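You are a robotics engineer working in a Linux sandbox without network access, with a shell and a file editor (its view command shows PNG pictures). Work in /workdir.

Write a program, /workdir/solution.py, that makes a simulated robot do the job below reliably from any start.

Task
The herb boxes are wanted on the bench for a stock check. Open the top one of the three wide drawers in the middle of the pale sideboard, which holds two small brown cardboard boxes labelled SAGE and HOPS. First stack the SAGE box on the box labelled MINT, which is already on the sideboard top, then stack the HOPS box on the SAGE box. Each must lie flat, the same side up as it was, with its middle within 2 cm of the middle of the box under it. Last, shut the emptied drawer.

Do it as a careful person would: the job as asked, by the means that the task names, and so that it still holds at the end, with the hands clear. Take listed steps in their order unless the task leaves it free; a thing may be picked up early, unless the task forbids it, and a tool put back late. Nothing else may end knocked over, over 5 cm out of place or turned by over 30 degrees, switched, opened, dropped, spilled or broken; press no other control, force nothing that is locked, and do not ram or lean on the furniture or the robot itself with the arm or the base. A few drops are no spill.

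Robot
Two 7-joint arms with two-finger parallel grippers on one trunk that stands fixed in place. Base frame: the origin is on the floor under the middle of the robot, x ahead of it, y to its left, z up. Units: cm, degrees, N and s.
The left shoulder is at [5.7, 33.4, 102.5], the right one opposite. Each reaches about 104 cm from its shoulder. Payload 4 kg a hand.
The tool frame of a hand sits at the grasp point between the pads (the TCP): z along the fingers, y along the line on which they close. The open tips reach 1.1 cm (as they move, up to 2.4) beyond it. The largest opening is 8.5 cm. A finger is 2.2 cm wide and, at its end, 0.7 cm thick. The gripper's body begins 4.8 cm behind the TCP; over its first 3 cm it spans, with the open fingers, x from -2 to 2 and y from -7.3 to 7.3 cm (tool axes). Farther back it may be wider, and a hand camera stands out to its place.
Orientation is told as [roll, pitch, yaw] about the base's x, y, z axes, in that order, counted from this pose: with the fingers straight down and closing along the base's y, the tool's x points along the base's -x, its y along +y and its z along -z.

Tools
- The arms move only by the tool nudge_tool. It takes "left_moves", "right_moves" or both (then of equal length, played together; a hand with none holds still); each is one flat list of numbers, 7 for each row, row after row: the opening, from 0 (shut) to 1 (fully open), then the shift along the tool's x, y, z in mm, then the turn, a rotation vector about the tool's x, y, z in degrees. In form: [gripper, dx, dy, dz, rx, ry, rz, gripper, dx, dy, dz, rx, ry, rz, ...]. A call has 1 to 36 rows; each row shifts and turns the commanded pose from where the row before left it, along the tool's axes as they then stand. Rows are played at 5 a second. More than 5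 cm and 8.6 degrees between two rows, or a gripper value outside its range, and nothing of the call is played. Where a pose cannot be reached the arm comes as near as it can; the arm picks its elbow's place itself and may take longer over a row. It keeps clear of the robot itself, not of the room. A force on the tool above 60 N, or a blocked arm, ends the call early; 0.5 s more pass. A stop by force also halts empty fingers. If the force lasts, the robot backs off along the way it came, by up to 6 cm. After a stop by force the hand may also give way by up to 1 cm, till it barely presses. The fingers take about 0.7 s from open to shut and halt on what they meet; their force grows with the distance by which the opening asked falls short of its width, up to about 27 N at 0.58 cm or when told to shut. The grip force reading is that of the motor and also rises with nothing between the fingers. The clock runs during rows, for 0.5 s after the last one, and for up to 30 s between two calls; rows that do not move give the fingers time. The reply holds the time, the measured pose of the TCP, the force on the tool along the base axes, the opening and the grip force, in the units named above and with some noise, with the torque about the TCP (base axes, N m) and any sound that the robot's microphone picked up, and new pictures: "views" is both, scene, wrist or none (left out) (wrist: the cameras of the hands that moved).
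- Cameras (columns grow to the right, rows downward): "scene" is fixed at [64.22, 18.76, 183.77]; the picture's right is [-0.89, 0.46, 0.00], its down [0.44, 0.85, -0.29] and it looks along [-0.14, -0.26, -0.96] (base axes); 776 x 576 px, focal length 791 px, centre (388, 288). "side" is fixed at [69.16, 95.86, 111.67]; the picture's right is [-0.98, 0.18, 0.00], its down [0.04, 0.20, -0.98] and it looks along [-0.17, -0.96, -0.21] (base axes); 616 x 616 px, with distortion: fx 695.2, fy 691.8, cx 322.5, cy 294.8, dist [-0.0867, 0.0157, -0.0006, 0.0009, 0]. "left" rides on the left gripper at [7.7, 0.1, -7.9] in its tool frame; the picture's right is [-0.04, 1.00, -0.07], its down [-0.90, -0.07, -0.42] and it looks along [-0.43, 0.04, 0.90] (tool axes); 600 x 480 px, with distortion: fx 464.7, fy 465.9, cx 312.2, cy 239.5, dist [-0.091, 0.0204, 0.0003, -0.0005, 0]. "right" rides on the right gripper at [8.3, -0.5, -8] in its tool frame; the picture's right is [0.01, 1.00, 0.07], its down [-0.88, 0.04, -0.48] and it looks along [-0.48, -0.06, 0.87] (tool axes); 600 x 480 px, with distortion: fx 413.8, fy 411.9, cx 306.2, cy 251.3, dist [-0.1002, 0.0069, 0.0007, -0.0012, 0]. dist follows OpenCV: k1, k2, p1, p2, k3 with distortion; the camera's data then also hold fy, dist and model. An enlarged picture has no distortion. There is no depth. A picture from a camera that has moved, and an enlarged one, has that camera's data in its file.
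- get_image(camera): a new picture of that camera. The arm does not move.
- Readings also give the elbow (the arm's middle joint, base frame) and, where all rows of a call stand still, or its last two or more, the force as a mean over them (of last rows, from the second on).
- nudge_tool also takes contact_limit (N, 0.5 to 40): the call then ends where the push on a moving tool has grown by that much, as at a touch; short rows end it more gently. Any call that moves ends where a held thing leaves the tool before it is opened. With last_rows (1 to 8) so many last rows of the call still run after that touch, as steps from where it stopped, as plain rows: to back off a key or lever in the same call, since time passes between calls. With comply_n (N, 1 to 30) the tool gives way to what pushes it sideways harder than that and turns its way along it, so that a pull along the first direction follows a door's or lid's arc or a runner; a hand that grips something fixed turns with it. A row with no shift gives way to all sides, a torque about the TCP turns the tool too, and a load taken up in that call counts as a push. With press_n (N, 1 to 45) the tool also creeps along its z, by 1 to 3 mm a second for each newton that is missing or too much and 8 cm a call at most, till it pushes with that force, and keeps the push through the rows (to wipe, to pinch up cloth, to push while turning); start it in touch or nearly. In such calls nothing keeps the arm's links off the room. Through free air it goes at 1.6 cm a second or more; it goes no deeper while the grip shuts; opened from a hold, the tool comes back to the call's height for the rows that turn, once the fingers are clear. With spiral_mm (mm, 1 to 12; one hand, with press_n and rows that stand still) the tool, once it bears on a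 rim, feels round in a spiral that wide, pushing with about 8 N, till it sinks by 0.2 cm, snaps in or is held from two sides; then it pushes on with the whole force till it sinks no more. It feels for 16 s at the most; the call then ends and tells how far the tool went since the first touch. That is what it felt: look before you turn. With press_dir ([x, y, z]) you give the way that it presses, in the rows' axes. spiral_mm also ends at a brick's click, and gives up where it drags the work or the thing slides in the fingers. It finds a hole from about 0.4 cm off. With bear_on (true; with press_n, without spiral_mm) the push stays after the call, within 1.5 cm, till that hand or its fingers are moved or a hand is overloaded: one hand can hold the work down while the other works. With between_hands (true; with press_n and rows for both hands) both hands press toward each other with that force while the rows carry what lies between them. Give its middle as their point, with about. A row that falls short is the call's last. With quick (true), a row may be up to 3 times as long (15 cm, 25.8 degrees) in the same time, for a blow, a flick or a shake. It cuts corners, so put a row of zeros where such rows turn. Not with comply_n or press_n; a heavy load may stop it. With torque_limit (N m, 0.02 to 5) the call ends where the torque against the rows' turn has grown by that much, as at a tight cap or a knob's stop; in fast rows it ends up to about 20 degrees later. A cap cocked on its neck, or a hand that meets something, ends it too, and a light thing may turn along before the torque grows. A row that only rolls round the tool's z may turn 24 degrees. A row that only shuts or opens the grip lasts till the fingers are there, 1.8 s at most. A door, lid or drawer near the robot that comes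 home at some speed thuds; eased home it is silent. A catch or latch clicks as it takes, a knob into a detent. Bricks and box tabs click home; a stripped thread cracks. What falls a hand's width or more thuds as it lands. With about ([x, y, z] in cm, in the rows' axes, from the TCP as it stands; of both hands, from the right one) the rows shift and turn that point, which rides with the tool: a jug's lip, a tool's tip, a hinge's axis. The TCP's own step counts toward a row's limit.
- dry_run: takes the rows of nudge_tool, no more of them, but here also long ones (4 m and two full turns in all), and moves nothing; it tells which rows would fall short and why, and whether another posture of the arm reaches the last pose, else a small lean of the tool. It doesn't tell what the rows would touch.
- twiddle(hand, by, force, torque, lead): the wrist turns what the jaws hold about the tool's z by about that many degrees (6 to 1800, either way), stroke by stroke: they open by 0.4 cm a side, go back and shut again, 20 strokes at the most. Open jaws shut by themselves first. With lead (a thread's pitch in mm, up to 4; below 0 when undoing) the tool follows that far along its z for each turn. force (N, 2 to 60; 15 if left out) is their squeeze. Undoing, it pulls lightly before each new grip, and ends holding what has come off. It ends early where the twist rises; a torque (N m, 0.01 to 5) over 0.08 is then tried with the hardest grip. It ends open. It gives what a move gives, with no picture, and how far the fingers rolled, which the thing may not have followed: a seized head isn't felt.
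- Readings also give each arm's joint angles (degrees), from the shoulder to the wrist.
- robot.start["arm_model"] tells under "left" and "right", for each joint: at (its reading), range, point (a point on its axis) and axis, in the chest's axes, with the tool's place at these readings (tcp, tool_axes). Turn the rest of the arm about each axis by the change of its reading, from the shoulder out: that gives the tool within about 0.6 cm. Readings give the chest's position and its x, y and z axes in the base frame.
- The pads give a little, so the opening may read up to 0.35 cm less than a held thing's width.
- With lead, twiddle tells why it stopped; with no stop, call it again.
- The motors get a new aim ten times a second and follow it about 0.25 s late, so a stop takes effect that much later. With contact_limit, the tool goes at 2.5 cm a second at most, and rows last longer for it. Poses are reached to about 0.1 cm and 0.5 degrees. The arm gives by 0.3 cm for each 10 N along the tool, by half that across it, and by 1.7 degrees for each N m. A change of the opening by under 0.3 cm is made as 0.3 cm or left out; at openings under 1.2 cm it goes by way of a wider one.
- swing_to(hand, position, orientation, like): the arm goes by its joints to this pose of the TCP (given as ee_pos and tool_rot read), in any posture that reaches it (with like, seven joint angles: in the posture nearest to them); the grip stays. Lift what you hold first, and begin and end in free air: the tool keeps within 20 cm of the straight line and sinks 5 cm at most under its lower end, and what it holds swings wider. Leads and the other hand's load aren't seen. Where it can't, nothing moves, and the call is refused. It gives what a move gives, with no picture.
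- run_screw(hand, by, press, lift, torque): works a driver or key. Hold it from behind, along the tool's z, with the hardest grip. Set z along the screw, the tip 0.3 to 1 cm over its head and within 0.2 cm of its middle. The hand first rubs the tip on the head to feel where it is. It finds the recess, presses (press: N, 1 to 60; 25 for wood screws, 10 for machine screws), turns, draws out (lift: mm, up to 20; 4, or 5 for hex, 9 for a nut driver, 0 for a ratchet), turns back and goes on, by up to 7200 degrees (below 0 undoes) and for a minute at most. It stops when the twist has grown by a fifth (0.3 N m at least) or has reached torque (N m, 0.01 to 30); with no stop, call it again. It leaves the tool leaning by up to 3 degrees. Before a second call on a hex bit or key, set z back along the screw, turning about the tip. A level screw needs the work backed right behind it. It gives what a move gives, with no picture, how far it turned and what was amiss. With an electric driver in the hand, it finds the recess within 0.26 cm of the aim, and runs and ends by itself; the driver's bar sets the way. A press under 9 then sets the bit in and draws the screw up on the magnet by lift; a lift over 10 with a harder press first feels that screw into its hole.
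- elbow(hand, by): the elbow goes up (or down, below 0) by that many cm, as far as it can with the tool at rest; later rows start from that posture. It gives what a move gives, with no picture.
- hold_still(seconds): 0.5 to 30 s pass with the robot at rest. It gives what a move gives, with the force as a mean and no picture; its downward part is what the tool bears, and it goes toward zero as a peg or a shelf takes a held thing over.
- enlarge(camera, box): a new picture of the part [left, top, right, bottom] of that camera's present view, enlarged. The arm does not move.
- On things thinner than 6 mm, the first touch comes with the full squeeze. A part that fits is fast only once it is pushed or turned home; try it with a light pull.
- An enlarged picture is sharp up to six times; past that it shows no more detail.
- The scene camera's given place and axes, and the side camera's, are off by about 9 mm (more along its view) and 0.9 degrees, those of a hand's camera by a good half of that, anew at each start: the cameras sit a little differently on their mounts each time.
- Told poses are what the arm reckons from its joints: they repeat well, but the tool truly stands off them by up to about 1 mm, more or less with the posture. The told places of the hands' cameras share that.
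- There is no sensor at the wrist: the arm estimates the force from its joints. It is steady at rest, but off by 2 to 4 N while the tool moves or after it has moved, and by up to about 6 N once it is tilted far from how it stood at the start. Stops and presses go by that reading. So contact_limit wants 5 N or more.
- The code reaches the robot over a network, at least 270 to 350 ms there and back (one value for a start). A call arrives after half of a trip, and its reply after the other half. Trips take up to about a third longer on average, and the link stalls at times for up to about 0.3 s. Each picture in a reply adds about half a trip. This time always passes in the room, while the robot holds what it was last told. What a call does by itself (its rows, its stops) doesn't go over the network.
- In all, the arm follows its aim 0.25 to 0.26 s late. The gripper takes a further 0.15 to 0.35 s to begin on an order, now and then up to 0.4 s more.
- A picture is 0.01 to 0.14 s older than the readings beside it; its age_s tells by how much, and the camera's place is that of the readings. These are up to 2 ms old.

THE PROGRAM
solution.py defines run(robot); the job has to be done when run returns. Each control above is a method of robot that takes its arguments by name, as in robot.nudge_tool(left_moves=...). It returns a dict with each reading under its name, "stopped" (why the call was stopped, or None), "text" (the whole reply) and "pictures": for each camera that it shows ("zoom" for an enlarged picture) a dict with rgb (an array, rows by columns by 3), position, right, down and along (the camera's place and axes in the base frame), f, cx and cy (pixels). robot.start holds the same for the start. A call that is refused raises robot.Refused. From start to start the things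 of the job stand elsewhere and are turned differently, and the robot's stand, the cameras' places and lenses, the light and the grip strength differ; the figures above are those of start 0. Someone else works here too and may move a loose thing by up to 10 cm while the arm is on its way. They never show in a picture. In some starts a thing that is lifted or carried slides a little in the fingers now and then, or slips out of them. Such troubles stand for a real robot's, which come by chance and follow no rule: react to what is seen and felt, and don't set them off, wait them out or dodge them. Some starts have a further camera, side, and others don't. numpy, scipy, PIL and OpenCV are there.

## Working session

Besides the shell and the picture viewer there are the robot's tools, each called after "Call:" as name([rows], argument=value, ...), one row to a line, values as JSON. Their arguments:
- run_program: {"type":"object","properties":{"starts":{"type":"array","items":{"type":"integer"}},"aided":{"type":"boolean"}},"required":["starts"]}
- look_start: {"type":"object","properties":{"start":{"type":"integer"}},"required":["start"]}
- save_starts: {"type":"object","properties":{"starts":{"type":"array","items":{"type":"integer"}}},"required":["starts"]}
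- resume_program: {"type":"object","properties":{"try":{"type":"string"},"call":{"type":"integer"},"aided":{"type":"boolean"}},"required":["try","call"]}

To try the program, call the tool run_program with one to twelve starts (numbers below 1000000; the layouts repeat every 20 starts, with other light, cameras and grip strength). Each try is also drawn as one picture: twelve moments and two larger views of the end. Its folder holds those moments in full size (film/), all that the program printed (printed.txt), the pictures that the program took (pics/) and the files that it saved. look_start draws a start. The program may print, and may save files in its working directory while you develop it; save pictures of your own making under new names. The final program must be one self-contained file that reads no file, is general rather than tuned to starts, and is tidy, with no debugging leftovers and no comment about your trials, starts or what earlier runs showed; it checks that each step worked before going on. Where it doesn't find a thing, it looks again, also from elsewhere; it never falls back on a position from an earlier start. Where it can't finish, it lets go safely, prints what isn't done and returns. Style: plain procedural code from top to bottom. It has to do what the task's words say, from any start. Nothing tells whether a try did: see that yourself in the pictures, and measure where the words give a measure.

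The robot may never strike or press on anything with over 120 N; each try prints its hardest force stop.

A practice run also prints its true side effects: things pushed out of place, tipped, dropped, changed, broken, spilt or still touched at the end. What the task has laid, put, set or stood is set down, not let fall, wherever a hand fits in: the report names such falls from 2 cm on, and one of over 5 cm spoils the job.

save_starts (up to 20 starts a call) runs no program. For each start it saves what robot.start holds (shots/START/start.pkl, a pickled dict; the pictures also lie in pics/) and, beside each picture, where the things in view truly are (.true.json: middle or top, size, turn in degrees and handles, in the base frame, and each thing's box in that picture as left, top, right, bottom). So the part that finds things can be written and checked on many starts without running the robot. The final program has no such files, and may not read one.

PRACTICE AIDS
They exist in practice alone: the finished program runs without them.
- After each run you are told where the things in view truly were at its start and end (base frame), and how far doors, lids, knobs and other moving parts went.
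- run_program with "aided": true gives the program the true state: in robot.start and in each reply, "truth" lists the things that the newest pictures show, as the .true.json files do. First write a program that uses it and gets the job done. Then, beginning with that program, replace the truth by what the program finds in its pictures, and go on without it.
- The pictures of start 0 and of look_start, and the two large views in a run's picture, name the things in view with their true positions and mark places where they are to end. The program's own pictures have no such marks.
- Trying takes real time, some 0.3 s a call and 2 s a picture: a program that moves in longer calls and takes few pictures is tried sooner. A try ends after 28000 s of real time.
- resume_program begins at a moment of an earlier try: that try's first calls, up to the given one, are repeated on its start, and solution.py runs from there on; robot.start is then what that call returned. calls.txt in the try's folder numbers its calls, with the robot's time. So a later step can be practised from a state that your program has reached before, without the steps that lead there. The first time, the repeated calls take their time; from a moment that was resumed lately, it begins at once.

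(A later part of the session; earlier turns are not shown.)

```bash
cd /workdir && ls && wc -l src/*.py && cat src/10_head.py src/20_arm.py
```

```text
dev
lay.py
pics
runs
shots
solution.py
src
start0
  166 src/10_head.py
  250 src/20_arm.py
  253 src/30_see.py
   84 src/35_outline.py
  263 src/40_find.py
  151 src/50_plan.py
  256 src/60_task.py
 1423 total
"""Opens the sideboard's top drawer, stacks SAGE and then HOPS on MINT, and shuts the drawer.

Units are cm, degrees and N. A pose is a 4 x 4 matrix in the base frame unless said otherwise.
The sideboard's frame has its origin in the shut top drawer's knob, x into the sideboard, z up.
A box's frame has its origin in the box's middle, x along the lettering, z out of the label.
"""
import functools
import itertools

import cv2
import numpy as np
from scipy import ndimage
from scipy.optimize import least_squares, minimize
from scipy.spatial.transform import Rotation

# The sideboard's shape, in its own frame.
TRAVEL = 34.8
TOP_Z = 15.0
TOP_EDGE_X = 1.0
FLOOR_Z = -9.4
FRONT_X = (2.3, 4.1)
FRONT_TOP_Z = 12.3
INSIDE_X = (5.4, 41.7)
INSIDE_Y = 15.4
KNOB_WIDTH = 3.4
OTHER_KNOBS = np.array([[0, 22.6, 0.3], [0, -22.6, 0.3], [0, 0, -25.6], [0, 0, -51.2]])

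# A herb box, and the print on its label at one character a millimetre.
BOX = np.array([7.5, 5.5, 4.0])
CORNERS = np.array(list(itertools.product((-1, 1), repeat=3))) * BOX / 2
EDGES = np.array([(a, b) for a, b in itertools.combinations(range(8), 2) if a ^ b in (1, 2, 4)])
LABEL = (6.0, 3.3)
LETTERING = {
    "SAGE": """
        ..:+++++:.....:##:........:++++++:..+++++++++:..
        ..#+...+:.....+##+......:##:...:++...+##..::+:..
        .:#:...::.....+:##:.....##+......+...+##....::..
        .:#+.........:+.##+....:##:......:...+##........
        .:###+:......+:.+##....+##...........+##...+....
        ..:#####:...:+..:##:...+##...........+##+++#....
        ....:+###...++:::##+...+##....+++++..+##..:+....
        ......:##:..#+++++##:..+##.....+##...+##...:....
        .+:....+#:.:+....:##+..:##:....+##...+##.....+..
        .+:....+#..+:.....###...+##....+##...+##.....#..
        .+#+::+#:.:#::...:+##+...:##:::+#+..:+##+++++#..
        ...::::...:::....:::::.....:::::....::::::::::..""",
    "HOPS": """
        .+++++:.:++++:...:+++++:...:+++++++:....+++++:..
        ..+##....:##....+#:...:#+....##:.:##:..#+...:+..
        ..+##....:##...+#+.....+#+...##:..+##.:#:....+..
        ..+##....:##...##+.....+##...##:..+##.:##:......
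        ..+##....:##..:##:.....:##:..##:..+##..###+:....
        ..+##++++###..:##:.....:##:..##:.:##:..:#####:..
        ..+##....:##..:##:.....:##:..###+++:.....:+###..
        ..+##....:##...##+.....:##...##:............+#:.
        ..+##....:##...+#+.....+#+...##:......::....:#:.
        ..+##....:##...:##:...:##:...##:......:+....+#..
        .:+##:..:+##+:..:+#:::#+:...:##+:.....:#+::++:..
        .:::::..:::::......:::......:::::.......::::....""",
    "MINT": """
        .:+++:.....:+++:.::+++:.:++:...::+:.++++++++++:.
        ..+##+.....+##+...:##:...###:....+..+:..+#+..:+.
        ..++##:...:++#+...:##....++##:...+..+...+#+...+.
        ..+:+#+...+:+#+...:##....+.+#+...+......+#+.....
        ..+::##..:+.+#+...:##....+.:##+..+......+#+.....
        ..+:.##:.+:.+#+...:##....+..:##:.+......+#+.....
        ..+:.+#+:+..+#+...:##....+...+##:+......+#+.....
        ..+:.:##+:..+#+...:##:...+....+##+......+#+.....
        ..+:..+##...+#+...:##:...+.....+#+......+#+.....
        ..+:..:#+...+#+...:##....+.....:#+......+#+.....
        .:+::..+:..:##+:.:+##::.:+:.....:+.....:##+:....
        .:::.......:::::..::::..:::............:::::....""",
}
SMALL_PRINT = """
        ..:....:......:.................
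        ..::...:......+.....:+:::+......
        .:+:::::.::..:+......+:+.+...::.
        +.+.+.:+:++:+.+.....::.+.+..::+:
        +.+.+.:+::.:+:+:...::..+.:..+.+.
        :::::.::.::.:::::..+::.::...::+.
        ...............:............:::."""

# The robot's shape. Blocks are (x from, x to, y from, y to, z from, z to).
WIDEST = 8.5
UPPER_ARM, FOREARM, HAND_LENGTH = 42.1, 31.4, 31.0
PLATE_X = 18.5
TRUNK = np.array([[-12, PLATE_X, -48, 48, 66, 74], [-9, 2, -5, 5, 74, 160]])
HAND_BODY = [(-5.6, -3, -2, 2, -12.5, -8.5), (6.3, 10.3, -1.9, 1.9, -12, -8),
             (3.5, 8, -4.7, 4.7, -17.3, -14.6), (-2, 2, -3, 3, -8, -4.8)]
SIDE = {"left": 1, "right": -1}
OTHER = {"left": "right", "right": "left"}
FINGERS_DOWN = np.diag([-1.0, 1.0, -1.0, 1.0])

# How a box is handled: the grasp point's depth under its top, and its height over the place before it is set down.
GRIP_DEPTH = 1.3
HOVER = 5.0

state = {}


class Stuck(Exception):
    """A step cannot be finished."""


# ---------------------------------------------------------------- poses

def shift(x=0.0, y=0.0, z=0.0):
    pose = np.eye(4)
    pose[:3, 3] = x, y, z
    return pose


def turn(x=0.0, y=0.0, z=0.0):
    """The pose turned by this rotation vector."""
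    pose = np.eye(4)
    pose[:3, :3] = cv2.Rodrigues(np.radians([x, y, z]))[0]
    return pose


def inverse(pose):
    return np.linalg.inv(pose)


def apply(pose, points):
    return np.asarray(points, float) @ pose[:3, :3].T + pose[:3, 3]


def heading(pose):
    return np.degrees(np.arctan2(pose[1, 0], pose[0, 0]))


def distance(a, b):
    return np.linalg.norm(a[:3, 3] - b[:3, 3])


def turn_between(a, b):
    return Rotation.from_matrix(a[:3, :3].T @ b[:3, :3]).as_rotvec(degrees=True)


def standing_at(pose, point):
    moved = pose.copy()
    moved[:3, 3] = point
    return moved


def tool_pose(point, yaw=0.0, tilt=0.0, spin=0.0):
    """Fingers raised by tilt from straight down toward the heading yaw, and spun about themselves."""
    return shift(*point) @ turn(z=yaw) @ turn(y=-tilt) @ turn(z=spin) @ FINGERS_DOWN


def steps_along(poses, step, angle=8.0):
    """Evenly spaced poses on straight lines through the given ones, without the first."""
    out = []
    for a, b in zip(poses, poses[1:]):
        vector = turn_between(a, b)
        count = int(np.ceil(max(distance(a, b) / step, np.linalg.norm(vector) / angle) - 0.001))
        for part in np.linspace(0, 1, count + 1)[1:]:
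            out.append(standing_at(a @ turn(*vector * part), a[:3, 3] + (b[:3, 3] - a[:3, 3]) * part))
    return out or poses[-1:]


def on_board(point):
    """A base-frame point in the sideboard's frame."""
    return apply(inverse(state["board"]), point)


# ---------------------------------------------------------------- the arm's model

def arm_pose(hand, joints):
    """The tool's pose, and each joint's axis and place, at these joint angles."""
    start = state["start"]
    model = start["arm_model"][hand]
    frame = shift(*start["chest position"])
    frame[:3, :3] = np.array(start["chest axes"]).T
    axes, places = [], []
    for angle, rest, axis, point in zip(joints, model["at"], np.array(model["axis"]), np.array(model["point"])):
        axes.append(frame[:3, :3] @ axis)
        places.append(apply(frame, point))
        about = turn(*axis * (angle - rest))
        about[:3, 3] = point - about[:3, :3] @ point
        frame = frame @ about
    end = shift(*model["tcp"])
    end[:3, :3] = np.array(model["tool_axes"]).T
    return frame @ end, np.array(axes), np.array(places)


def stretch(hand, pose):
    """How far the wrist is from the shoulder."""
    return np.linalg.norm(pose[..., :3, 3] - HAND_LENGTH * pose[..., :3, 2] - state["shoulder"][hand], axis=-1)


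def follow(hand, joints, poses):
    """The joint angles after tracking the poses, or None if the arm can't or would graze the room."""
    joints = np.array(joints, float)
    low, high = np.array(state["start"]["arm_model"][hand]["range"]).T + [[4], [-4]]
    low, high = np.clip(joints - 1, low - 4, low), np.clip(joints + 1, high, high + 4)
    for goal in poses:
        for _ in range(8):
            pose, axes, places = arm_pose(hand, joints)
            twist = cv2.Rodrigues(goal[:3, :3] @ pose[:3, :3].T)[0].ravel()
            error = np.r_[(goal[:3, 3] - pose[:3, 3]) / 100, twist]
            if np.linalg.norm(error) < 0.002:
                break
            jacobian = np.c_[np.cross(axes, pose[:3, 3] - places) / 100, axes].T
            joints += np.degrees(jacobian.T @ np.linalg.solve(jacobian @ jacobian.T + 3e-4 * np.eye(6), error))
        else:
            return None
        if np.any(joints < low) or np.any(joints > high):
            return None
        if "board" in state and gaps(on_board(np.linspace(places[3], places[5], 6)), room_blocks()).min() < 7:
            return None
    return joints


def posture(hand, pose):
    """Joint angles that reach the pose with the elbow up, or None."""
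    reach = apply(pose, [0, 0, -HAND_LENGTH]) - state["shoulder"][hand]
    length = np.linalg.norm(reach)
    if not 27 < length < UPPER_ARM + FOREARM - 0.7:
        return None
    swing = np.degrees(np.arctan2(reach[1], reach[0]))
    lean = np.degrees(np.arccos(reach[2] / length)
                      - np.arccos((UPPER_ARM**2 + length**2 - FOREARM**2) / (2 * UPPER_ARM * length)))
    bend = np.degrees(np.arccos((length**2 - UPPER_ARM**2 - FOREARM**2) / (2 * UPPER_ARM * FOREARM)))
    straight, axes, _ = arm_pose(hand, np.zeros(7))
    wrist = turn(y=-lean - bend) @ turn(z=-swing) @ pose @ inverse(straight)
    wrist_angles = np.degrees([np.arctan2(wrist[1, 2], wrist[0, 2]), np.arccos(np.clip(wrist[2, 2], -1, 1)),
                               np.arctan2(wrist[2, 1], -wrist[2, 0])])
    return follow(hand, np.r_[swing, lean, 0, bend, wrist_angles] * np.sign(axes.sum(axis=1)), [pose])


# ---------------------------------------------------------------- keeping clear

def room_blocks():
    """The sideboard, its drawer as far as it is open, and what stands on and over it."""
    fixed = [(TOP_EDGE_X, 50, -70, 70, FRONT_TOP_Z, TOP_Z), (FRONT_X[0], 50, -70, 70, -72, -13),
             (FRONT_X[0], 50, 18.5, 70, -72, TOP_Z), (FRONT_X[0], 50, -70, -18.5, -72, TOP_Z),
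             (-1, 3, 20.8, 24.4, -1, 2.6), (-1, 3, -24.4, -20.8, -1, 2.6),  # door knobs
             (10, 36, -58, -11, TOP_Z, 22.5), (7.5, 36, -58, -13.5, TOP_Z, 24),  # hot plate
             (22, 40, 14, 42, TOP_Z, 23),  # pan
             (27, 50, -6, 66, 33, 72),  # wall cabinet
             (44, 60, -90, 90, -72, 150), (-150, 60, -90, -72, -72, 150)]  # walls
    drawer = np.array([(*FRONT_X, -20, 20, -13, FRONT_TOP_Z), (-1, 3, -1.7, 1.7, -1.7, 1.7),
                       (4, INSIDE_X[0], -17, 17, -12, 2.6), (INSIDE_X[1], 43, -17, 17, -12, 7),
                       (4, 43, INSIDE_Y, 17.5, -12, 6.8), (4, 43, -17.5, -INSIDE_Y, -12, 6.8),
                       (4, 43, -17, 17, -12, FLOOR_Z)])
    drawer[:, :2] -= state["open"]
    return np.r_[fixed, drawer]


def gaps(points, blocks):
    """Each point's distance to the nearest block, below zero inside one."""
    blocks = np.asarray(blocks, float)
    outside = np.maximum(blocks[:, 0::2] - points[..., None, :], points[..., None, :] - blocks[:, 1::2])
    return (np.linalg.norm(np.maximum(outside, 0), axis=-1) + np.minimum(outside.max(axis=-1), 0)).min(axis=-1)


def block_points(block, spacing=2.5):
    sides = [np.linspace(a, b, 2 + int(abs(b - a) / spacing)) for a, b in np.reshape(block, (3, 2))]
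    return np.array(list(itertools.product(*sides)))


def box_block():
    return np.c_[-BOX / 2, BOX / 2].ravel()


@functools.cache
def hand_points(width):
    """Points on the outline of the hand and wrist at this opening, in the tool's frame."""
    tip = np.interp(width, [0, 5.5, WIDEST], [2.4, 1.95, 1.1])
    knuckle = np.interp(width, [0, 5.5, WIDEST], [6.1, 6.8, 6.8])
    finger = np.r_[block_points((-1.1, 1.1, width / 2, width / 2 + 0.7, tip - 1.8, tip)),
                   [(x * half, y, z) for x in (-1, 1) for half, y, z in
                    [(1.1, width / 2 + 1.4, tip - 3.7), (2, width / 2 + 0.8, tip - 4.2),
                     (1.5, width / 2 + 3, tip - 4.6), (1.5, (width / 2 + 3 + knuckle) / 2, tip - 7.2),
                     (1.5, knuckle, tip - 9.8)]]]
    ring = np.radians(np.arange(0, 360, 30))
    backs = np.r_[9, 12, np.arange(15, 32, 1.5), 35]
    wrist = [(radius * np.cos(a), radius * np.sin(a), -back) for a in ring
             for back, radius in zip(backs, np.interp(backs, [25, 28, 31, 35], [4, 5.2, 5.5, 5]))]
    return np.vstack([finger, finger * [1, -1, 1], wrist, *map(block_points, HAND_BODY)])


def clearance(hand, poses, points, boxes=(), ground=None):
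    """How far points that ride with the tool stay from the room, the robot and the boxes, over these poses.

    With the height of a ground, the points may come near that, but have to stay over it.
    """
    poses = np.asarray(poses)
    placed = (points @ poses[:, :3, :3].transpose(0, 2, 1) + poses[:, None, :3, 3]).reshape(-1, 3)
    blocks = room_blocks()
    if ground is not None:
        if placed[:, 2].min() < ground + 0.35:
            return 0.0
        blocks = blocks[blocks[:, 5] + state["board"][2, 3] > ground + 1]
    nearest = [gaps(on_board(placed), blocks).min(), gaps(placed, TRUNK).min(),
               np.linalg.norm(placed[::4, None] - state["spine"][OTHER[hand]], axis=-1).min() - 11]
    return min(nearest + [gaps(apply(inverse(box), placed), [box_block()]).min() for box in boxes])


# ---------------------------------------------------------------- moving

def reading(hand, name):
    return np.array(state["reply"][f"{hand}_{name}"], float)


def tool(hand):
    pose = shift(*reading(hand, "ee_pos"))
    pose[:3, :3] = Rotation.from_euler("xyz", reading(hand, "tool_rot"), degrees=True).as_matrix()
    return pose @ FINGERS_DOWN


def rows_for(poses, width):
    return [[float(v) for v in (width / WIDEST, *(inverse(a) @ b)[:3, 3] * 10, *turn_between(a, b))]
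            for a, b in zip(poses, poses[1:])]


def take_reply(reply):
    state["reply"] = reply
    for hand in SIDE:
        wrist = apply(tool(hand), [0, 0, -HAND_LENGTH])
        state["spine"][hand] = np.r_[np.linspace(apply(tool(hand), [0, 0, -5]), wrist, 5),
                                     np.linspace(wrist, reading(hand, "elbow"), 5)]


def aim(hand):
    """The pose that the tool is told to hold, from which the next rows count."""
    return state["aim"].get(hand, tool(hand))


def play(hand, rows, **options):
    """Plays the rows; False if a call was stopped."""
    for first in range(0, len(rows), 36):
        take_reply(state["robot"].nudge_tool(**{f"{hand}_moves": sum(rows[first:first + 36], [])}, **options))
        if state["reply"]["stopped"]:
            state["aim"].pop(hand, None)
            return False
    return True


def glide(hand, *goals, step=3.0, **options):
    """Moves the tool on straight lines through the goals; tells whether it arrived."""
    here = aim(hand)
    rows = rows_for([here] + steps_along([here, *goals], step), state["width"][hand])
    arrived = play(hand, rows, **options) and is_at(hand, goals[-1])
    state["aim"][hand] = goals[-1]
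    if not arrived or "comply_n" in options:
        del state["aim"][hand]
    return arrived


def is_at(hand, goal):
    return distance(tool(hand), goal) < 2 and np.linalg.norm(turn_between(tool(hand), goal)) < 8


def grip(hand, width):
    """Sets the opening and gives the one reached."""
    width = float(np.clip(width, 0, WIDEST))
    if width != state["width"][hand]:
        state["width"][hand] = width
        play(hand, [[width / WIDEST, 0, 0, 0, 0, 0, 0]] * 2)
    return float(reading(hand, "grip_width"))


def swing(hand, goal, joints):
    angles = Rotation.from_matrix((goal @ FINGERS_DOWN)[:3, :3]).as_euler("xyz", degrees=True)
    try:
        take_reply(state["robot"].swing_to(hand=hand, position=goal[:3, 3].tolist(), orientation=angles.tolist(),
                                           like=joints.tolist()))
    except state["robot"].Refused:
        return False
    state["aim"].pop(hand, None)
    if state["reply"]["stopped"] or not is_at(hand, goal):
        return False
    state["aim"][hand] = goal
    return True


def ways_out(pose):
    """Ever longer ways from the pose into the free air in front of the sideboard."""
    ways = []
    for first in [pose], [pose, pose @ shift(z=-7)]:
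        x, y, z = on_board(first[-1][:3, 3])
        risen = standing_at(pose, apply(state["board"], [x if z > TOP_Z else min(x, -9), y, max(z + 3, 24)]))
        free = standing_at(pose, apply(state["board"], [np.clip(x, -24, -16), 0.5 * y, max(z, 34)]))
        ways += [first, [*first, risen], [*first, risen, free]]
    return ways


def travel(hand, goal):
    """Takes the empty hand to the goal, elbow up, by the shortest way that is clear; tells whether it arrived."""
    if distance(tool(hand), goal) < 0.4 and np.linalg.norm(turn_between(tool(hand), goal)) < 1:
        return True
    points, boxes = hand_points(state["width"][hand]), state["boxes"].values()
    ways = sorted(itertools.product(ways_out(tool(hand)), ways_out(goal)), key=lambda w: len(w[0]) + len(w[1]))
    for leave, arrive in ways:
        leaving, arriving = steps_along(leave, 3), steps_along(arrive[::-1], 3)
        first, second = follow(hand, reading(hand, "joint angles"), leaving), posture(hand, arrive[-1])
        if first is None or second is None or follow(hand, second, arriving) is None:
            continue
        swept = [arm_pose(hand, joints)[0] for joints in np.linspace(first, second, 30)]
        if clearance(hand, swept, points, boxes) < 3:
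            continue
        if clearance(hand, leaving + arriving, points, boxes) < 0.4:
            continue
        if len(leave) > 1 and not glide(hand, *leave[1:]):
            return False
        if swing(hand, arrive[-1], second):
            return len(arrive) == 1 or glide(hand, *arrive[-2::-1])
        direct = steps_along([tool(hand), *arrive[::-1]], 3)
        if follow(hand, reading(hand, "joint angles"), direct) is None:
            return False
        return clearance(hand, direct, points, boxes) > 1.5 and glide(hand, *arrive[::-1])
    return False
```

```bash
cd /workdir && cat src/60_task.py
```

```text
# ---------------------------------------------------------------- handling a box

def holding(hand, width):
    """Whether a thing of about this width keeps the fingers from closing as far as they are told."""
    opening = reading(hand, "grip_width")
    return abs(opening - width) < 0.9 and opening > state["width"][hand] + 0.13


def feel_way(hand, goal, step, limit=7):
    """Creeps toward the goal till something firm is in the way; tells whether it got there."""
    for _ in range(3):
        before = tool(hand)
        if glide(hand, goal, step=step, contact_limit=limit):
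            return True
        if distance(before, tool(hand)) < 0.5 or distance(tool(hand), goal) < 1.2:
            break
    return False


def grip_gently(hand, width):
    """Closes on a box step by step till it resists, as card is crushed by a hard grip; tells whether it is held."""
    opening = grip(hand, width + 0.3)
    while opening > width - 0.8:
        asked = opening - 0.36
        if state["width"][hand] - asked < 0.3:  # the gripper makes no smaller steps
            grip(hand, asked + 0.7)
        opening = grip(hand, asked)
        if opening - asked > 0.25:
            return holding(hand, width)
    return False


def take_hold(hand, name, plan):
    """From just over the box, checks that it lies as planned and grips it; tells whether the hand has it."""
    box, seen = state["boxes"][name], track_box(look(hand), name)
    if seen is not None and distance(seen, box) < 0.9 and np.linalg.norm(turn_between(seen, box)) < 8:
        pose = seen @ inverse(plan["held"])
        glide(hand, pose @ shift(z=-4.5), step=1)
        feel_way(hand, pose, 0.4)
        if distance(tool(hand), pose) < 0.7 and grip_gently(hand, plan["width"]):
            return True
        grip(hand, plan["opening"])
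        glide(hand, pose @ shift(z=-6), step=1)
    state["failed"].append(plan["pose"])
    return False


def carry_over(hand, plan, under):
    """Brings the held box over its place. If it is lost, or the box under it has gone, the hand goes back."""
    for sure in under is None, True:
        arrived = glide(hand, *plan["carry"], step=2.5) and holding(hand, plan["width"])
        if arrived and (sure or still_there(under)):
            return True
        back = plan["carry"][0]
        glide(hand, standing_at(aim(hand), [*aim(hand)[:2, 3], back[2, 3]]), back, step=2.5)
        if not arrived or not holding(hand, plan["width"]) or not still_there(under):
            break
    return False


def set_down(hand, place, opening):
    """Lowers the held box till it bears, lets go and draws the fingers back."""
    feel_way(hand, shift(z=-1) @ place, 0.2)
    grip(hand, opening)
    glide(hand, aim(hand) @ shift(z=-7), step=1.2)


def move_box(hand, name, plan, under=None):
    """Takes the box to the plan's goal, or puts it back if that can't be done."""
    top, near, pose = plan["way"]
    if not travel(hand, top):
        state["failed"].append(pose)
        return
    grip(hand, plan["opening"])
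    if glide(hand, near, step=2) and take_hold(hand, name, plan):
        taken = aim(hand)
        lifted = glide(hand, near, step=1) and glide(hand, top, step=2.5) and holding(hand, plan["width"])
        if lifted and carry_over(hand, plan, under):
            glide(hand, shift(z=2.5) @ plan["place"], step=1)
            set_down(hand, plan["place"], plan["width"] + 1.8)
            state["boxes"][name] = plan["goal"]
            return
        if holding(hand, plan["width"]):
            glide(hand, near, taken @ shift(z=-3), step=2)
            set_down(hand, taken, plan["opening"])
    glide(hand, top)


def slide_box(hand, way):
    """Lays the fingertips lightly on a box that they can't get round, and slides it to where they can."""
    top, near, touch, end = way
    grip(hand, 0)
    if travel(hand, top) and glide(hand, near, shift(z=1.5) @ touch, step=2):
        feel_way(hand, shift(z=-1) @ touch, 0.15, 6)
        if distance(tool(hand), touch) < 0.7:
            press = shift(z=tool(hand)[2, 3] - touch[2, 3] - 0.12)
            glide(hand, press @ touch, press @ end, step=0.6)
            glide(hand, aim(hand) @ shift(z=-4), step=1.5)
            return
        glide(hand, near, top, step=2)
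    state["failed"].append(touch)


def next_move():
    """The box to move next and the box that it goes on (None if it goes aside); two Nones once the stack stands."""
    boxes = state["boxes"]
    if boxes["MINT"][2, 2] < 0.99 or in_drawer(boxes["MINT"]):
        name, under = "MINT", None
    elif not rests_on("SAGE", "MINT"):
        name, under = "SAGE", "MINT"
    elif not rests_on("HOPS", "SAGE"):
        name, under = "HOPS", "SAGE"
    else:
        return None, None
    for other in sorted(boxes, key=lambda other: -boxes[other][2, 3]):
        if other != name and any(covers(boxes[other], boxes[lower]) for lower in (name, under) if lower):
            return other, None
    return name, under if boxes[name][2, 2] > 0.7 else None


def stack_boxes(hand):
    """Stacks SAGE and then HOPS, taking stock after every move and going on from what it shows."""
    for _ in range(20):
        take_stock()
        name, under = next_move()
        if name is None:
            return
        if under and (plan := plan_move(hand, name, goals_on(state["boxes"][under]))):
            move_box(hand, name, plan, under)
        elif plan := plan_move(hand, name, goals_aside(hand, name)):
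            move_box(hand, name, plan)
        elif way := plan_slide(hand, name):
            slide_box(hand, way)
        else:
            raise Stuck(f"the hand can't get at the {name} box")
    raise Stuck("the boxes did not stay where they were put")


# ---------------------------------------------------------------- the drawer

def find_knob(hand):
    """Measures the drawer's opening by its knob, which the hand's camera has in view; tells whether it could."""
    view = look(hand)
    openings = np.arange(-1, TRAVEL + 1, 0.3)
    places = apply(state["board"], np.outer(-openings, [1, 0, 0]))
    likely = knob_evidence(view, places) - 0.004 * np.abs(openings - state["open"])
    pixel = knob_pixel(view, places[likely.argmax()])
    if pixel is None:
        return False
    fit = least_squares(lambda x: miss(view, apply(state["board"], [-x[0], 0, 0]), pixel), [openings[likely.argmax()]])
    dbg("knob", state["open"], fit.x, fit.fun, likely.max())  # DEV
    if np.linalg.norm(fit.fun) > 1.2:
        return False
    state["open"] = fit.x[0]
    return True


def see_opening(hand):
    """Looks down on the knob, from other places too if need be, and notes how far the drawer is open."""
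    for back, height in (2, 20), (6, 28), (-6, 34), (0, 40):
        x = max(-state["open"] - back, 24 - state["board"][0, 3])
        if travel(hand, state["board"] @ tool_pose([x, 0, height], 0, 8, 15 * SIDE[hand])) and find_knob(hand):
            return
    raise Stuck("the drawer's knob was lost from sight")


def pull_knob(hand, opening):
    """Takes the knob and draws the drawer out to this opening."""
    grasp = knob_grasp()
    grip(hand, WIDEST)
    if not travel(hand, grasp @ shift(z=-12)):
        return
    glide(hand, grasp @ shift(z=-4), step=2)
    feel_way(hand, grasp, 0.5, 10)
    grip(hand, 0)
    if holding(hand, KNOB_WIDTH):
        outward = -state["board"][:3, 0]
        glide(hand, shift(*outward * (opening - state["open"])) @ aim(hand), step=1.2, comply_n=12)
        state["open"] += (tool(hand)[:3, 3] - grasp[:3, 3]) @ outward
    grip(hand, WIDEST)
    glide(hand, aim(hand) @ shift(z=-4), shift(z=8) @ aim(hand) @ shift(z=-4), step=2)


def hook_front(hand, opening):
    """Draws the drawer further out with the shut fingertips behind its front's upper edge."""
    grip(hand, 0)
    behind = state["board"] @ tool_pose([FRONT_X[1] + 3 - state["open"], 0, FRONT_TOP_Z])
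    if travel(hand, shift(z=8) @ behind) and feel_way(hand, behind, 0.5, 10):
        glide(hand, behind @ shift(x=opening - state["open"] + 1.9), step=0.8)
        state["open"] = FRONT_X[1] + 1.1 - on_board(tool(hand)[:3, 3])[0]
        glide(hand, aim(hand) @ shift(x=-2), step=1)
    glide(hand, shift(z=8) @ aim(hand))
    grip(hand, WIDEST)


def open_drawer(hand):
    """Opens the drawer as far as its runners and the robot's own trunk allow."""
    room = state["board"][0, 3] - PLATE_X
    wanted = min(TRAVEL - 0.6, room - 3)
    by_knob = min(wanted, room - 19)
    for _ in range(12):
        if state["open"] > wanted - 1.2:
            return
        if state["open"] < min(11, by_knob - 2):
            pull_knob(hand, by_knob)
        else:
            hook_front(hand, wanted)
        see_opening(hand)
    raise Stuck("the drawer did not come open")


def shut_drawer(hand):
    """Pushes the drawer home with the shut fingertips on its front, over the knob."""
    for limit in 12, 25, 40:
        see_opening(hand)
        grip(hand, 0)
        far = np.interp(state["open"], [5, 25], [0, 1])
        start = state["board"] @ tool_pose([-state["open"] - 2, 0, 10 + 1.5 * far], 0, 40 - 32 * far)
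        nearly = state["board"] @ tool_pose([-2, 0, 10], 0, 40)
        if travel(hand, shift(z=11) @ start) and glide(hand, start, step=1.5):
            glide(hand, nearly, step=1.2)
            glide(hand, shift(*state["board"][:3, 0] * 3.5) @ nearly, step=0.25, contact_limit=limit)
            state["open"] = max(0.0, -on_board(tool(hand)[:3, 3])[0])
            glide(hand, shift(*state["board"][:3, 0] * -4) @ aim(hand), step=1.5)
        grip(hand, WIDEST)
        see_opening(hand)
        if state["open"] < 0.4:
            return
    raise Stuck("the drawer did not go home")


def run(robot):
    state.clear()
    state.update(robot=robot, start=robot.start, boxes={}, failed=[], aim={}, spine={}, width=dict.fromkeys(SIDE, WIDEST),
                 mount=dict.fromkeys(SIDE, np.eye(4)))
    take_reply(robot.start)
    state["lens"] = {hand: as_view(hand, robot.start["pictures"][hand]) for hand in SIDE}
    state["bracket"] = {hand: inverse(tool(hand)) @ state["lens"][hand]["told"] for hand in SIDE}
    joints = {hand: arm_pose(hand, np.zeros(7))[2] for hand in SIDE}
    state["shoulder"] = {hand: np.r_[places[0, :2], places[1, 2]] for hand, places in joints.items()}
    try:
        find_sideboard()
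        dbg("board", show(state["board"]), state["open"])  # DEV
        hand = min(SIDE, key=lambda side: abs(np.linalg.norm(state["board"][:3, 3] - state["shoulder"][side]) - 72))
        state["hand"] = hand
        stand_by(OTHER[hand])
        calibrate(hand)
        dbg("mint", show(state["boxes"]["MINT"]))  # DEV
        measure_sideboard(hand)
        dbg("board", show(state["board"]), state["open"])  # DEV
        open_drawer(hand)
        stack_boxes(hand)
        shut_drawer(hand)
        print("Done", still_there("HOPS"))
    except Stuck as reason:
        print("Not done:", reason)
```

```bash
cd /workdir && cat src/30_see.py src/35_outline.py
```

```text
# ---------------------------------------------------------------- pictures

def as_view(hand, picture):
    told = shift(*picture["position"])
    told[:3, :3] = np.array([picture["right"], picture["down"], picture["along"]]).T
    return {"hand": hand, "told": told, "rgb": picture["rgb"], "log": np.log(picture["rgb"].astype(np.float32) + 10),
            "focal": np.array([picture["f"], picture.get("fy", picture["f"])]),
            "centre": np.array([picture["cx"], picture["cy"]]) - 0.5, "dist": picture.get("dist", np.zeros(5))}


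def camera(view):
    """The camera's pose, with the measured error of its mount taken out."""
    return view["told"] @ state["mount"][view["hand"]]


def project(view, points):
    """Pixel places and depths of base-frame points. Points far outside the view get the pixel -1000."""
    seen = apply(inverse(camera(view)), points)
    depth = np.maximum(seen[..., 2], 0.1)
    x, y = seen[..., 0] / depth, seen[..., 1] / depth
    k1, k2, p1, p2, k3 = view["dist"]
    r2 = x * x + y * y
    radial = 1 + r2 * (k1 + r2 * (k2 + r2 * k3))
    bent = np.stack([x * radial + 2 * p1 * x * y + p2 * (r2 + 2 * x * x),
                     y * radial + 2 * p2 * x * y + p1 * (r2 + 2 * y * y)], axis=-1)
    return np.where((r2 < 1.8)[..., None], bent * view["focal"] + view["centre"], -1000), depth


def in_picture(view, pixels, margin=0):
    return np.all((pixels >= margin) & (pixels <= np.array(view["rgb"].shape[1::-1]) - 1 - margin), axis=-1)


def sample(image, pixels):
    """The image's values at these pixel places."""
    flat = pixels.reshape(-1, 2).astype(np.float32)
    padded = np.resize(flat, (len(flat) // 1000 + 1, 1000, 2))
    values = cv2.remap(image, padded, None, cv2.INTER_LINEAR, borderMode=cv2.BORDER_REPLICATE)
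    return values.reshape(-1, *image.shape[2:])[:len(flat)].reshape(*pixels.shape[:-1], *image.shape[2:])


def blur(image, sigma):
    return cv2.GaussianBlur(image, (0, 0), float(sigma))


def look(hand):
    return as_view(hand, state["robot"].get_image(camera=hand)["pictures"][hand])


def look_closely(hand, point, radius=7.0):
    """An enlarged picture of what lies round the point; the whole picture if that is out of view."""
    view = dict(state["lens"][hand], told=tool(hand) @ state["bracket"][hand])
    pixel, depth = project(view, point)
    if not in_picture(view, pixel, 10):
        return look(hand)
    half = max(40.0, radius * view["focal"][0] / depth)
    box = np.clip([pixel - half, pixel + half], 0, view["rgb"].shape[1::-1]).astype(int)
    return as_view(hand, state["robot"].enlarge(camera=hand, box=box.ravel().tolist())["pictures"]["zoom"])


def grid(*axes):
    return np.stack(np.meshgrid(*axes, indexing="ij"), axis=-1)


# ---------------------------------------------------------------- finding knobs

def knob_evidence(view, points):
    """For each point, how much the picture shows a knob-sized spot on plain ground there (0 to 1)."""
    radii = 4 * 1.3 ** np.arange(9)
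    if "spots" not in view:
        ground = np.log(cv2.medianBlur(np.ascontiguousarray(view["rgb"]), 101).astype(np.float32) + 10)
        odd = np.clip((np.abs(blur(view["log"], 0.7) - ground).max(axis=2) - 0.22) / 0.35, 0, 1)
        view["spots"] = np.array([np.maximum(blur(odd, 0.6 * r) - 1.3 * blur(odd, 1.8 * r), 0) * 2 for r in radii])
    pixels, depth = project(view, points)
    size = np.interp(view["focal"][0] * KNOB_WIDTH / 2 / depth, radii, np.arange(len(radii)))
    return ndimage.map_coordinates(view["spots"], [size, pixels[..., 1], pixels[..., 0]], order=1)


def guess_sideboard(views):
    """The sideboard's pose and the drawer's opening that put the five knobs on the most knob-like spots."""
    corner, cell = np.array([25.0, -65.0, 10.0]), 0.8
    points = corner + cell * grid(range(95), range(163), range(90))
    evidence = sum(knob_evidence(view, points) for view in views)
    peaks = np.argwhere((evidence == ndimage.maximum_filter(evidence, 5)) & (evidence > 0.3 * evidence.max()))
    peaks = peaks[np.argsort(-evidence[tuple(peaks.T)])[:60]]
    tops = (corner + cell * (peaks[:, None] + grid(*[(-1, 0, 1)] * 3).reshape(-1, 3))).reshape(-1, 3)
    best = (0, None, None)
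    for yaw, opening in itertools.product(np.arange(-20, 21, 1.5), np.arange(0, 25, 0.7)):
        offsets = apply(turn(z=yaw), np.r_[[[0, 0, 0]], OTHER_KNOBS + [opening, 0, 0]])
        cells = (tops[:, None] + offsets - corner) / cell
        scores = np.sqrt(ndimage.map_coordinates(evidence, cells.transpose(2, 0, 1), order=1)).sum(axis=1)
        if len(scores) and scores.max() > best[0]:
            best = scores.max(), shift(*tops[scores.argmax()]) @ turn(z=yaw) @ shift(opening), opening
    return best[1:]


def knob_pixel(view, point, reach=1.3):
    """Where the middle of the knob's head near this point lies in the picture, by its outline; or None."""
    sight = state["board"][:3, :3].T @ (point - camera(view)[:3, 3])
    radii = np.array([0.9, KNOB_WIDTH / 2, KNOB_WIDTH / 2])
    across = np.linalg.svd([sight / radii])[2][1:]
    angles = np.linspace(0, 2 * np.pi, 40, endpoint=False)
    outline = point + (np.c_[np.cos(angles), np.sin(angles)] @ across * radii) @ state["board"][:3, :3].T
    middle, depth = project(view, point)
    scale = view["focal"][0] / depth
    if not in_picture(view, middle, 2.2 * scale):
        return None
    rim = project(view, outline)[0] - middle
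    outward = rim / np.linalg.norm(rim, axis=1)[:, None] * max(1.2, 0.12 * scale)
    tried = middle + grid(*[np.linspace(-reach, reach, 61) * scale] * 2).reshape(-1, 1, 2)
    blue = blur(view["log"][..., 2], max(0.6, 0.04 * scale))
    step = sample(blue, tried + rim + outward) - sample(blue, tried + rim - outward)
    scores = np.tanh(np.maximum(step, -0.5 * step) / 0.25).mean(axis=1)
    return tried[scores.argmax(), 0] if scores.max() > 0.5 else None


def knob_places(board, opening):
    return apply(board, np.r_[[[-opening, 0, 0]], OTHER_KNOBS])


def fit_sideboard(views, keep_height=False):
    """Refines the sideboard's pose and the drawer's opening; tells whether enough knobs agree with them."""
    board, opening = state["board"], state["open"]
    found = [(view, index, knob_pixel(view, point))
             for view in views for index, point in enumerate(knob_places(board, opening))]
    found = [sighting for sighting in found if sighting[2] is not None]
    if len(found) < 6:
        return False

    def misses(change):
        knobs = knob_places(board @ shift(*change[:3]) @ turn(z=change[3]), opening + change[4])
        return np.concatenate([miss(view, knobs[index], pixel) for view, index, pixel in found])

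    play = np.array([50, 50, 0.01 if keep_height else 50, 50, 50])
    fit = least_squares(misses, np.zeros(5), bounds=(-play, play), loss="soft_l1", f_scale=0.25)
    state["board"], state["open"] = board @ shift(*fit.x[:3]) @ turn(z=fit.x[3]), opening + fit.x[4]
    agreeing = [index for (_, index, _), off in zip(found, fit.fun.reshape(-1, 2)) if np.linalg.norm(off) < 1.2]
    return agreeing.count(0) >= 2 and len(set(agreeing)) >= 4 and len(agreeing) >= 6


def miss(view, point, pixel):
    """By how many cm the pixel's line of sight passes the point."""
    expected, depth = project(view, point)
    return (pixel - expected) * depth / view["focal"]


# ---------------------------------------------------------------- reading labels

def label_points():
    """A millimetre grid on the labelled face, rows from the lettering's top down, in the box's frame."""
    return grid((24.5 - np.arange(50)) / 10, (np.arange(70) - 34.5) / 10, [BOX[2] / 2])[:, :, 0][..., [1, 0, 2]]


def label_layers(name):
    """How much paper and how much ink there is at each of the label points."""
    paper = np.clip((np.array(LABEL) / 2 - np.abs(label_points()[..., :2])) * 10 + 0.5, 0, 1).prod(axis=2)
    ink = np.zeros_like(paper)
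    for art, top, left in (LETTERING[name], 15, 11), (SMALL_PRINT, 30, 19):
        shades = np.array([[".:+#".index(mark) / 3 for mark in line] for line in art.split()])
        ink[top:top + len(shades), left:left + shades.shape[1]] = shades
    return paper.astype(np.float32), ink.astype(np.float32)


def detail(image, fine, coarse):
    return blur(image, fine) - blur(image, coarse)


def likeness(a, b):
    a, b = a - a.mean(), b - b.mean()
    return float((a * b).sum() / (np.linalg.norm(a) * np.linalg.norm(b) + 1e-9))


def label_brightness(view, point):
    """The picture's green and blue, in which paper stands out from card, smoothed to the label grid."""
    scale = view["focal"][0] / max(project(view, point)[1], 8.0)
    return blur(view["log"][..., 1:].mean(axis=2), max(0.3, 0.04 * scale))


def spot_labels(view, area, height, names):
    """Rough poses of boxes whose level labels show in this area (x from, x to, y from, y to) at this height."""
    middle = state["board"] @ shift(np.mean(area[:2]), np.mean(area[2:]), height)
    half = np.hypot(area[1] - area[0], area[3] - area[2]) / 2 + 4.5
    ticks = np.arange(-half, half, 0.2)
    plane = grid(-ticks, ticks, [0.0])[:, :, 0][..., [1, 0, 2]]
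    centres = (plane[12:-12, 17:-17] + 0.0)
    image = label_brightness(view, middle[:3, 3])
    patterns = {}
    for name in names:
        paper, ink = label_layers(name)
        patterns[name] = detail(cv2.resize(0.5 * paper - ink, (35, 25), interpolation=cv2.INTER_AREA), 0.8, 3)
    guesses = []
    for yaw in range(0, 360, 8):
        frame = middle @ turn(z=yaw)
        flat = detail(sample(image, project(view, apply(frame, plane))[0]), 0.8, 3)
        place = on_board(apply(frame, centres))
        allowed = np.all((place[..., :2] > area[0::2]) & (place[..., :2] < area[1::2]), axis=-1)
        allowed &= cv2.blur(flat * flat, (35, 25))[12:-12, 17:-17] > 0.01**2
        for name, pattern in patterns.items():
            scores = cv2.matchTemplate(flat, pattern, cv2.TM_CCOEFF_NORMED) * allowed
            peak = np.unravel_index(scores.argmax(), scores.shape)
            guesses.append((scores[peak], name, frame @ shift(*centres[peak]) @ shift(z=-BOX[2] / 2)))
    kept = []
    for score, name, pose in sorted(guesses, key=lambda guess: -guess[0]):
        same = [other for other_name, other in kept if other_name == name]
        if score > 0.4 and len(same) < 3 and all(distance(pose, other) > 3 for other in same):
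            kept.append((name, pose))
    return kept


def read_label(view, name, guess):
    """The pose of the named box, by aligning its label near the guess; None if the label there isn't this one."""
    points = label_points()
    paper, ink = label_layers(name)
    image = label_brightness(view, guess[:3, 3])
    face = shift(z=BOX[2] / 2)

    def moved(change):
        return guess @ face @ shift(*change[:3]) @ turn(*change[3:] * 10) @ inverse(face)

    def patch(change):
        return sample(image, project(view, apply(moved(change), points))[0])

    change = np.zeros(6)
    for fine, coarse, firmness in (2.5, 8, 0.1), (1.2, 5, 0.03), (0.7, 4, 0.015):
        layers = np.linalg.qr(np.c_[detail(paper, fine, coarse).ravel(), detail(ink, fine, coarse).ravel()])[0]

        def unexplained(change):
            seen = detail(patch(change), fine, coarse).ravel()
            seen = seen / (np.linalg.norm(seen) + 1e-6)
            return np.r_[seen - layers @ (layers.T @ seen), firmness * change[2:5]]

        def slopes(change):
            return np.array([unexplained(change + d) - unexplained(change - d) for d in np.eye(6) * 0.02]).T / 0.04

        fit = least_squares(unexplained, change, slopes, max_nfev=15)
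        change = fit.x
    word = np.s_[13:29, 9:61]
    seen = -detail(patch(change), 0.7, 2.5)[word]
    match = {other: likeness(seen, detail(label_layers(other)[1], 0.9, 2.5)[word]) for other in LETTERING}
    state["last"] = np.round([2 * fit.cost, *match.values()], 2)  # DEV
    if match[name] > 0.6 and match[name] == max(match.values()) and fit.cost < 0.3:
        return moved(change)
    return None


def find_labels(view, area, height, names):
    """The poses of those of the named boxes that lie label up in this area with their tops near this height."""
    found = {}
    for name, guess in spot_labels(view, area, height, names):
        if name not in found and (pose := read_label(view, name, guess)) is not None:
            found[name] = pose
    return found


# ---------------------------------------------------------------- finding a box whose label doesn't show

def edge_maps(view, point, spread, masked):
    """For twelve directions, how clearly such an edge passes within spread (cm at the point) of each pixel."""
    rows, columns = np.gradient(blur(view["log"], 0.9), axis=(0, 1))
    free = np.ones(view["log"].shape[:2], np.float32)
    for box in masked:
        pixels = project(view, apply(box, CORNERS * 1.04))[0]
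        if pixels.min() > -1000:
            cv2.fillConvexPoly(free, cv2.convexHull(pixels.astype(np.int32)), 0)
    reach = max(1, round(spread * view["focal"][0] / max(project(view, point)[1], 10)))
    maps = []
    for angle in np.arange(12) * np.pi / 12:
        cosine, sine = np.cos(angle), np.sin(angle)
        y, x = np.mgrid[-6:7, -6:7]
        streak = np.exp(-((x * cosine + y * sine) / 5) ** 2 - ((y * cosine - x * sine) / 0.7) ** 2)
        across, along = (np.linalg.norm(cv2.filter2D(slope, -1, streak / streak.sum()), axis=2)
                         for slope in (rows * cosine - columns * sine, columns * cosine + rows * sine))
        sharp = across - 2 * along - 0.7 * blur(across, 4) - 0.003
        clear = np.tanh(np.maximum(sharp, 0) / 0.015) * free
        maps.append(blur(ndimage.maximum_filter(clear, 2 * reach - 1), 0.7 * reach))
    return np.array(maps)


def outline_scores(view, maps, boxes):
    """For each of these poses, the share of a box's visible edges that the picture shows."""
    pixels = project(view, CORNERS @ boxes[:, :3, :3].transpose(0, 2, 1) + boxes[:, None, :3, 3])[0]
    start, span = pixels[:, EDGES[:, 0]], pixels[:, EDGES[:, 1]] - pixels[:, EDGES[:, 0]]
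    eye = np.einsum("nij,ni->nj", boxes[:, :3, :3], camera(view)[:3, 3] - boxes[:, :3, 3])
    visible = np.any(np.sign(CORNERS[EDGES].sum(axis=1)) * eye[:, None] > BOX / 2 + 1, axis=2)
    direction = np.rint(np.arctan2(span[..., 1], span[..., 0]) * 12 / np.pi).astype(int) % 12
    places = np.rint(start + span * np.linspace(0.1, 0.9, 6)[:, None, None, None]).astype(int)
    inside = in_picture(view, places, 3)
    shown = maps[direction, places[..., 1] * inside, places[..., 0] * inside] * inside
    lengths = visible * np.linalg.norm(span, axis=2)
    return (shown.mean(axis=0) * lengths).sum(axis=1) / (lengths.sum(axis=1) + 1e-6)


def fit_outline(views, guesses, masked):
    """The box near one of the guesses whose edges the pictures show best, and how well (0 to 1)."""
    chance = np.random.default_rng(0)
    tries = [(0.0, guess, leaning) for guess in guesses for leaning in (0, 1)]
    for spread, keep in (0.5, 12), (0.25, 6), (0.08, 1):
        maps = [edge_maps(view, guesses[0][:3, 3], spread, masked) for view in views]
        for index, (_, box, leaning) in enumerate(tries):
            for size in spread * np.repeat([1.5, 1, 0.5], 1 + 2 * leaning):
                changes = chance.normal(size=(400, 6)) * size * [1, 1, leaning, 16 * leaning, 16 * leaning, 12]
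                changes[0] = 0
                boxes = np.tile(box, (len(changes), 1, 1))
                boxes[:, :3, 3] += changes[:, :3]
                boxes[:, :3, :3] = Rotation.from_rotvec(changes[:, 3:], degrees=True).as_matrix() @ box[:3, :3]
                scores = np.mean([outline_scores(*seen, boxes) for seen in zip(views, maps)], axis=0)
                box = boxes[scores.argmax()]
            tries[index] = scores.max() - 0.06 * leaning, box, leaning
        tries = sorted(tries, key=lambda entry: -entry[0])[:keep]
    return tries[0][1], tries[0][0]


def spot_outline(views, area, level, masked):
    """The pose of a further box that lies on any of its faces in this area at this level; or None."""
    spots = apply(state["board"], grid(np.arange(*area[:2], 0.8), np.arange(*area[2:], 0.8), [level]).reshape(-1, 3))
    maps = [edge_maps(view, spots.mean(axis=0), 0.5, masked) for view in views]
    guesses = []
    for lie, yaw in itertools.product((turn(), turn(x=90), turn(y=90)), range(0, 180, 10)):
        boxes = np.tile(turn(z=yaw) @ lie, (len(spots), 1, 1))
        boxes[:, :3, 3] = spots - [0, 0, foot(lie)]
        scores = np.mean([outline_scores(*seen, boxes) for seen in zip(views, maps)], axis=0)
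        guesses.append((scores.max(), boxes[scores.argmax()]))
    box, score = fit_outline(views, [box for _, box in sorted(guesses, key=lambda entry: -entry[0])[:20]], masked)
    dbg("outline", show(box), round(score, 2))  # DEV
    if score < 0.45:
        return None
    return max(box, box @ turn(x=180), key=lambda way_round: sum(label_shows(view, way_round) for view in views))


def label_shows(view, box):
    """Above zero if pale paper shows where this pose has its label, below zero if bare card does."""
    points, paper = apply(box, label_points()), label_layers("MINT")[0] > 0.5
    sight = camera(view)[:3, 3] - points.mean(axis=(0, 1))
    blue = sample(view["log"][..., 2], project(view, points)[0])
    facing = max(0.0, sight @ box[:3, 2] / np.linalg.norm(sight))
    return facing**2 * (np.percentile(blue[paper], 65) - np.median(blue[~paper]) - 0.18)
```

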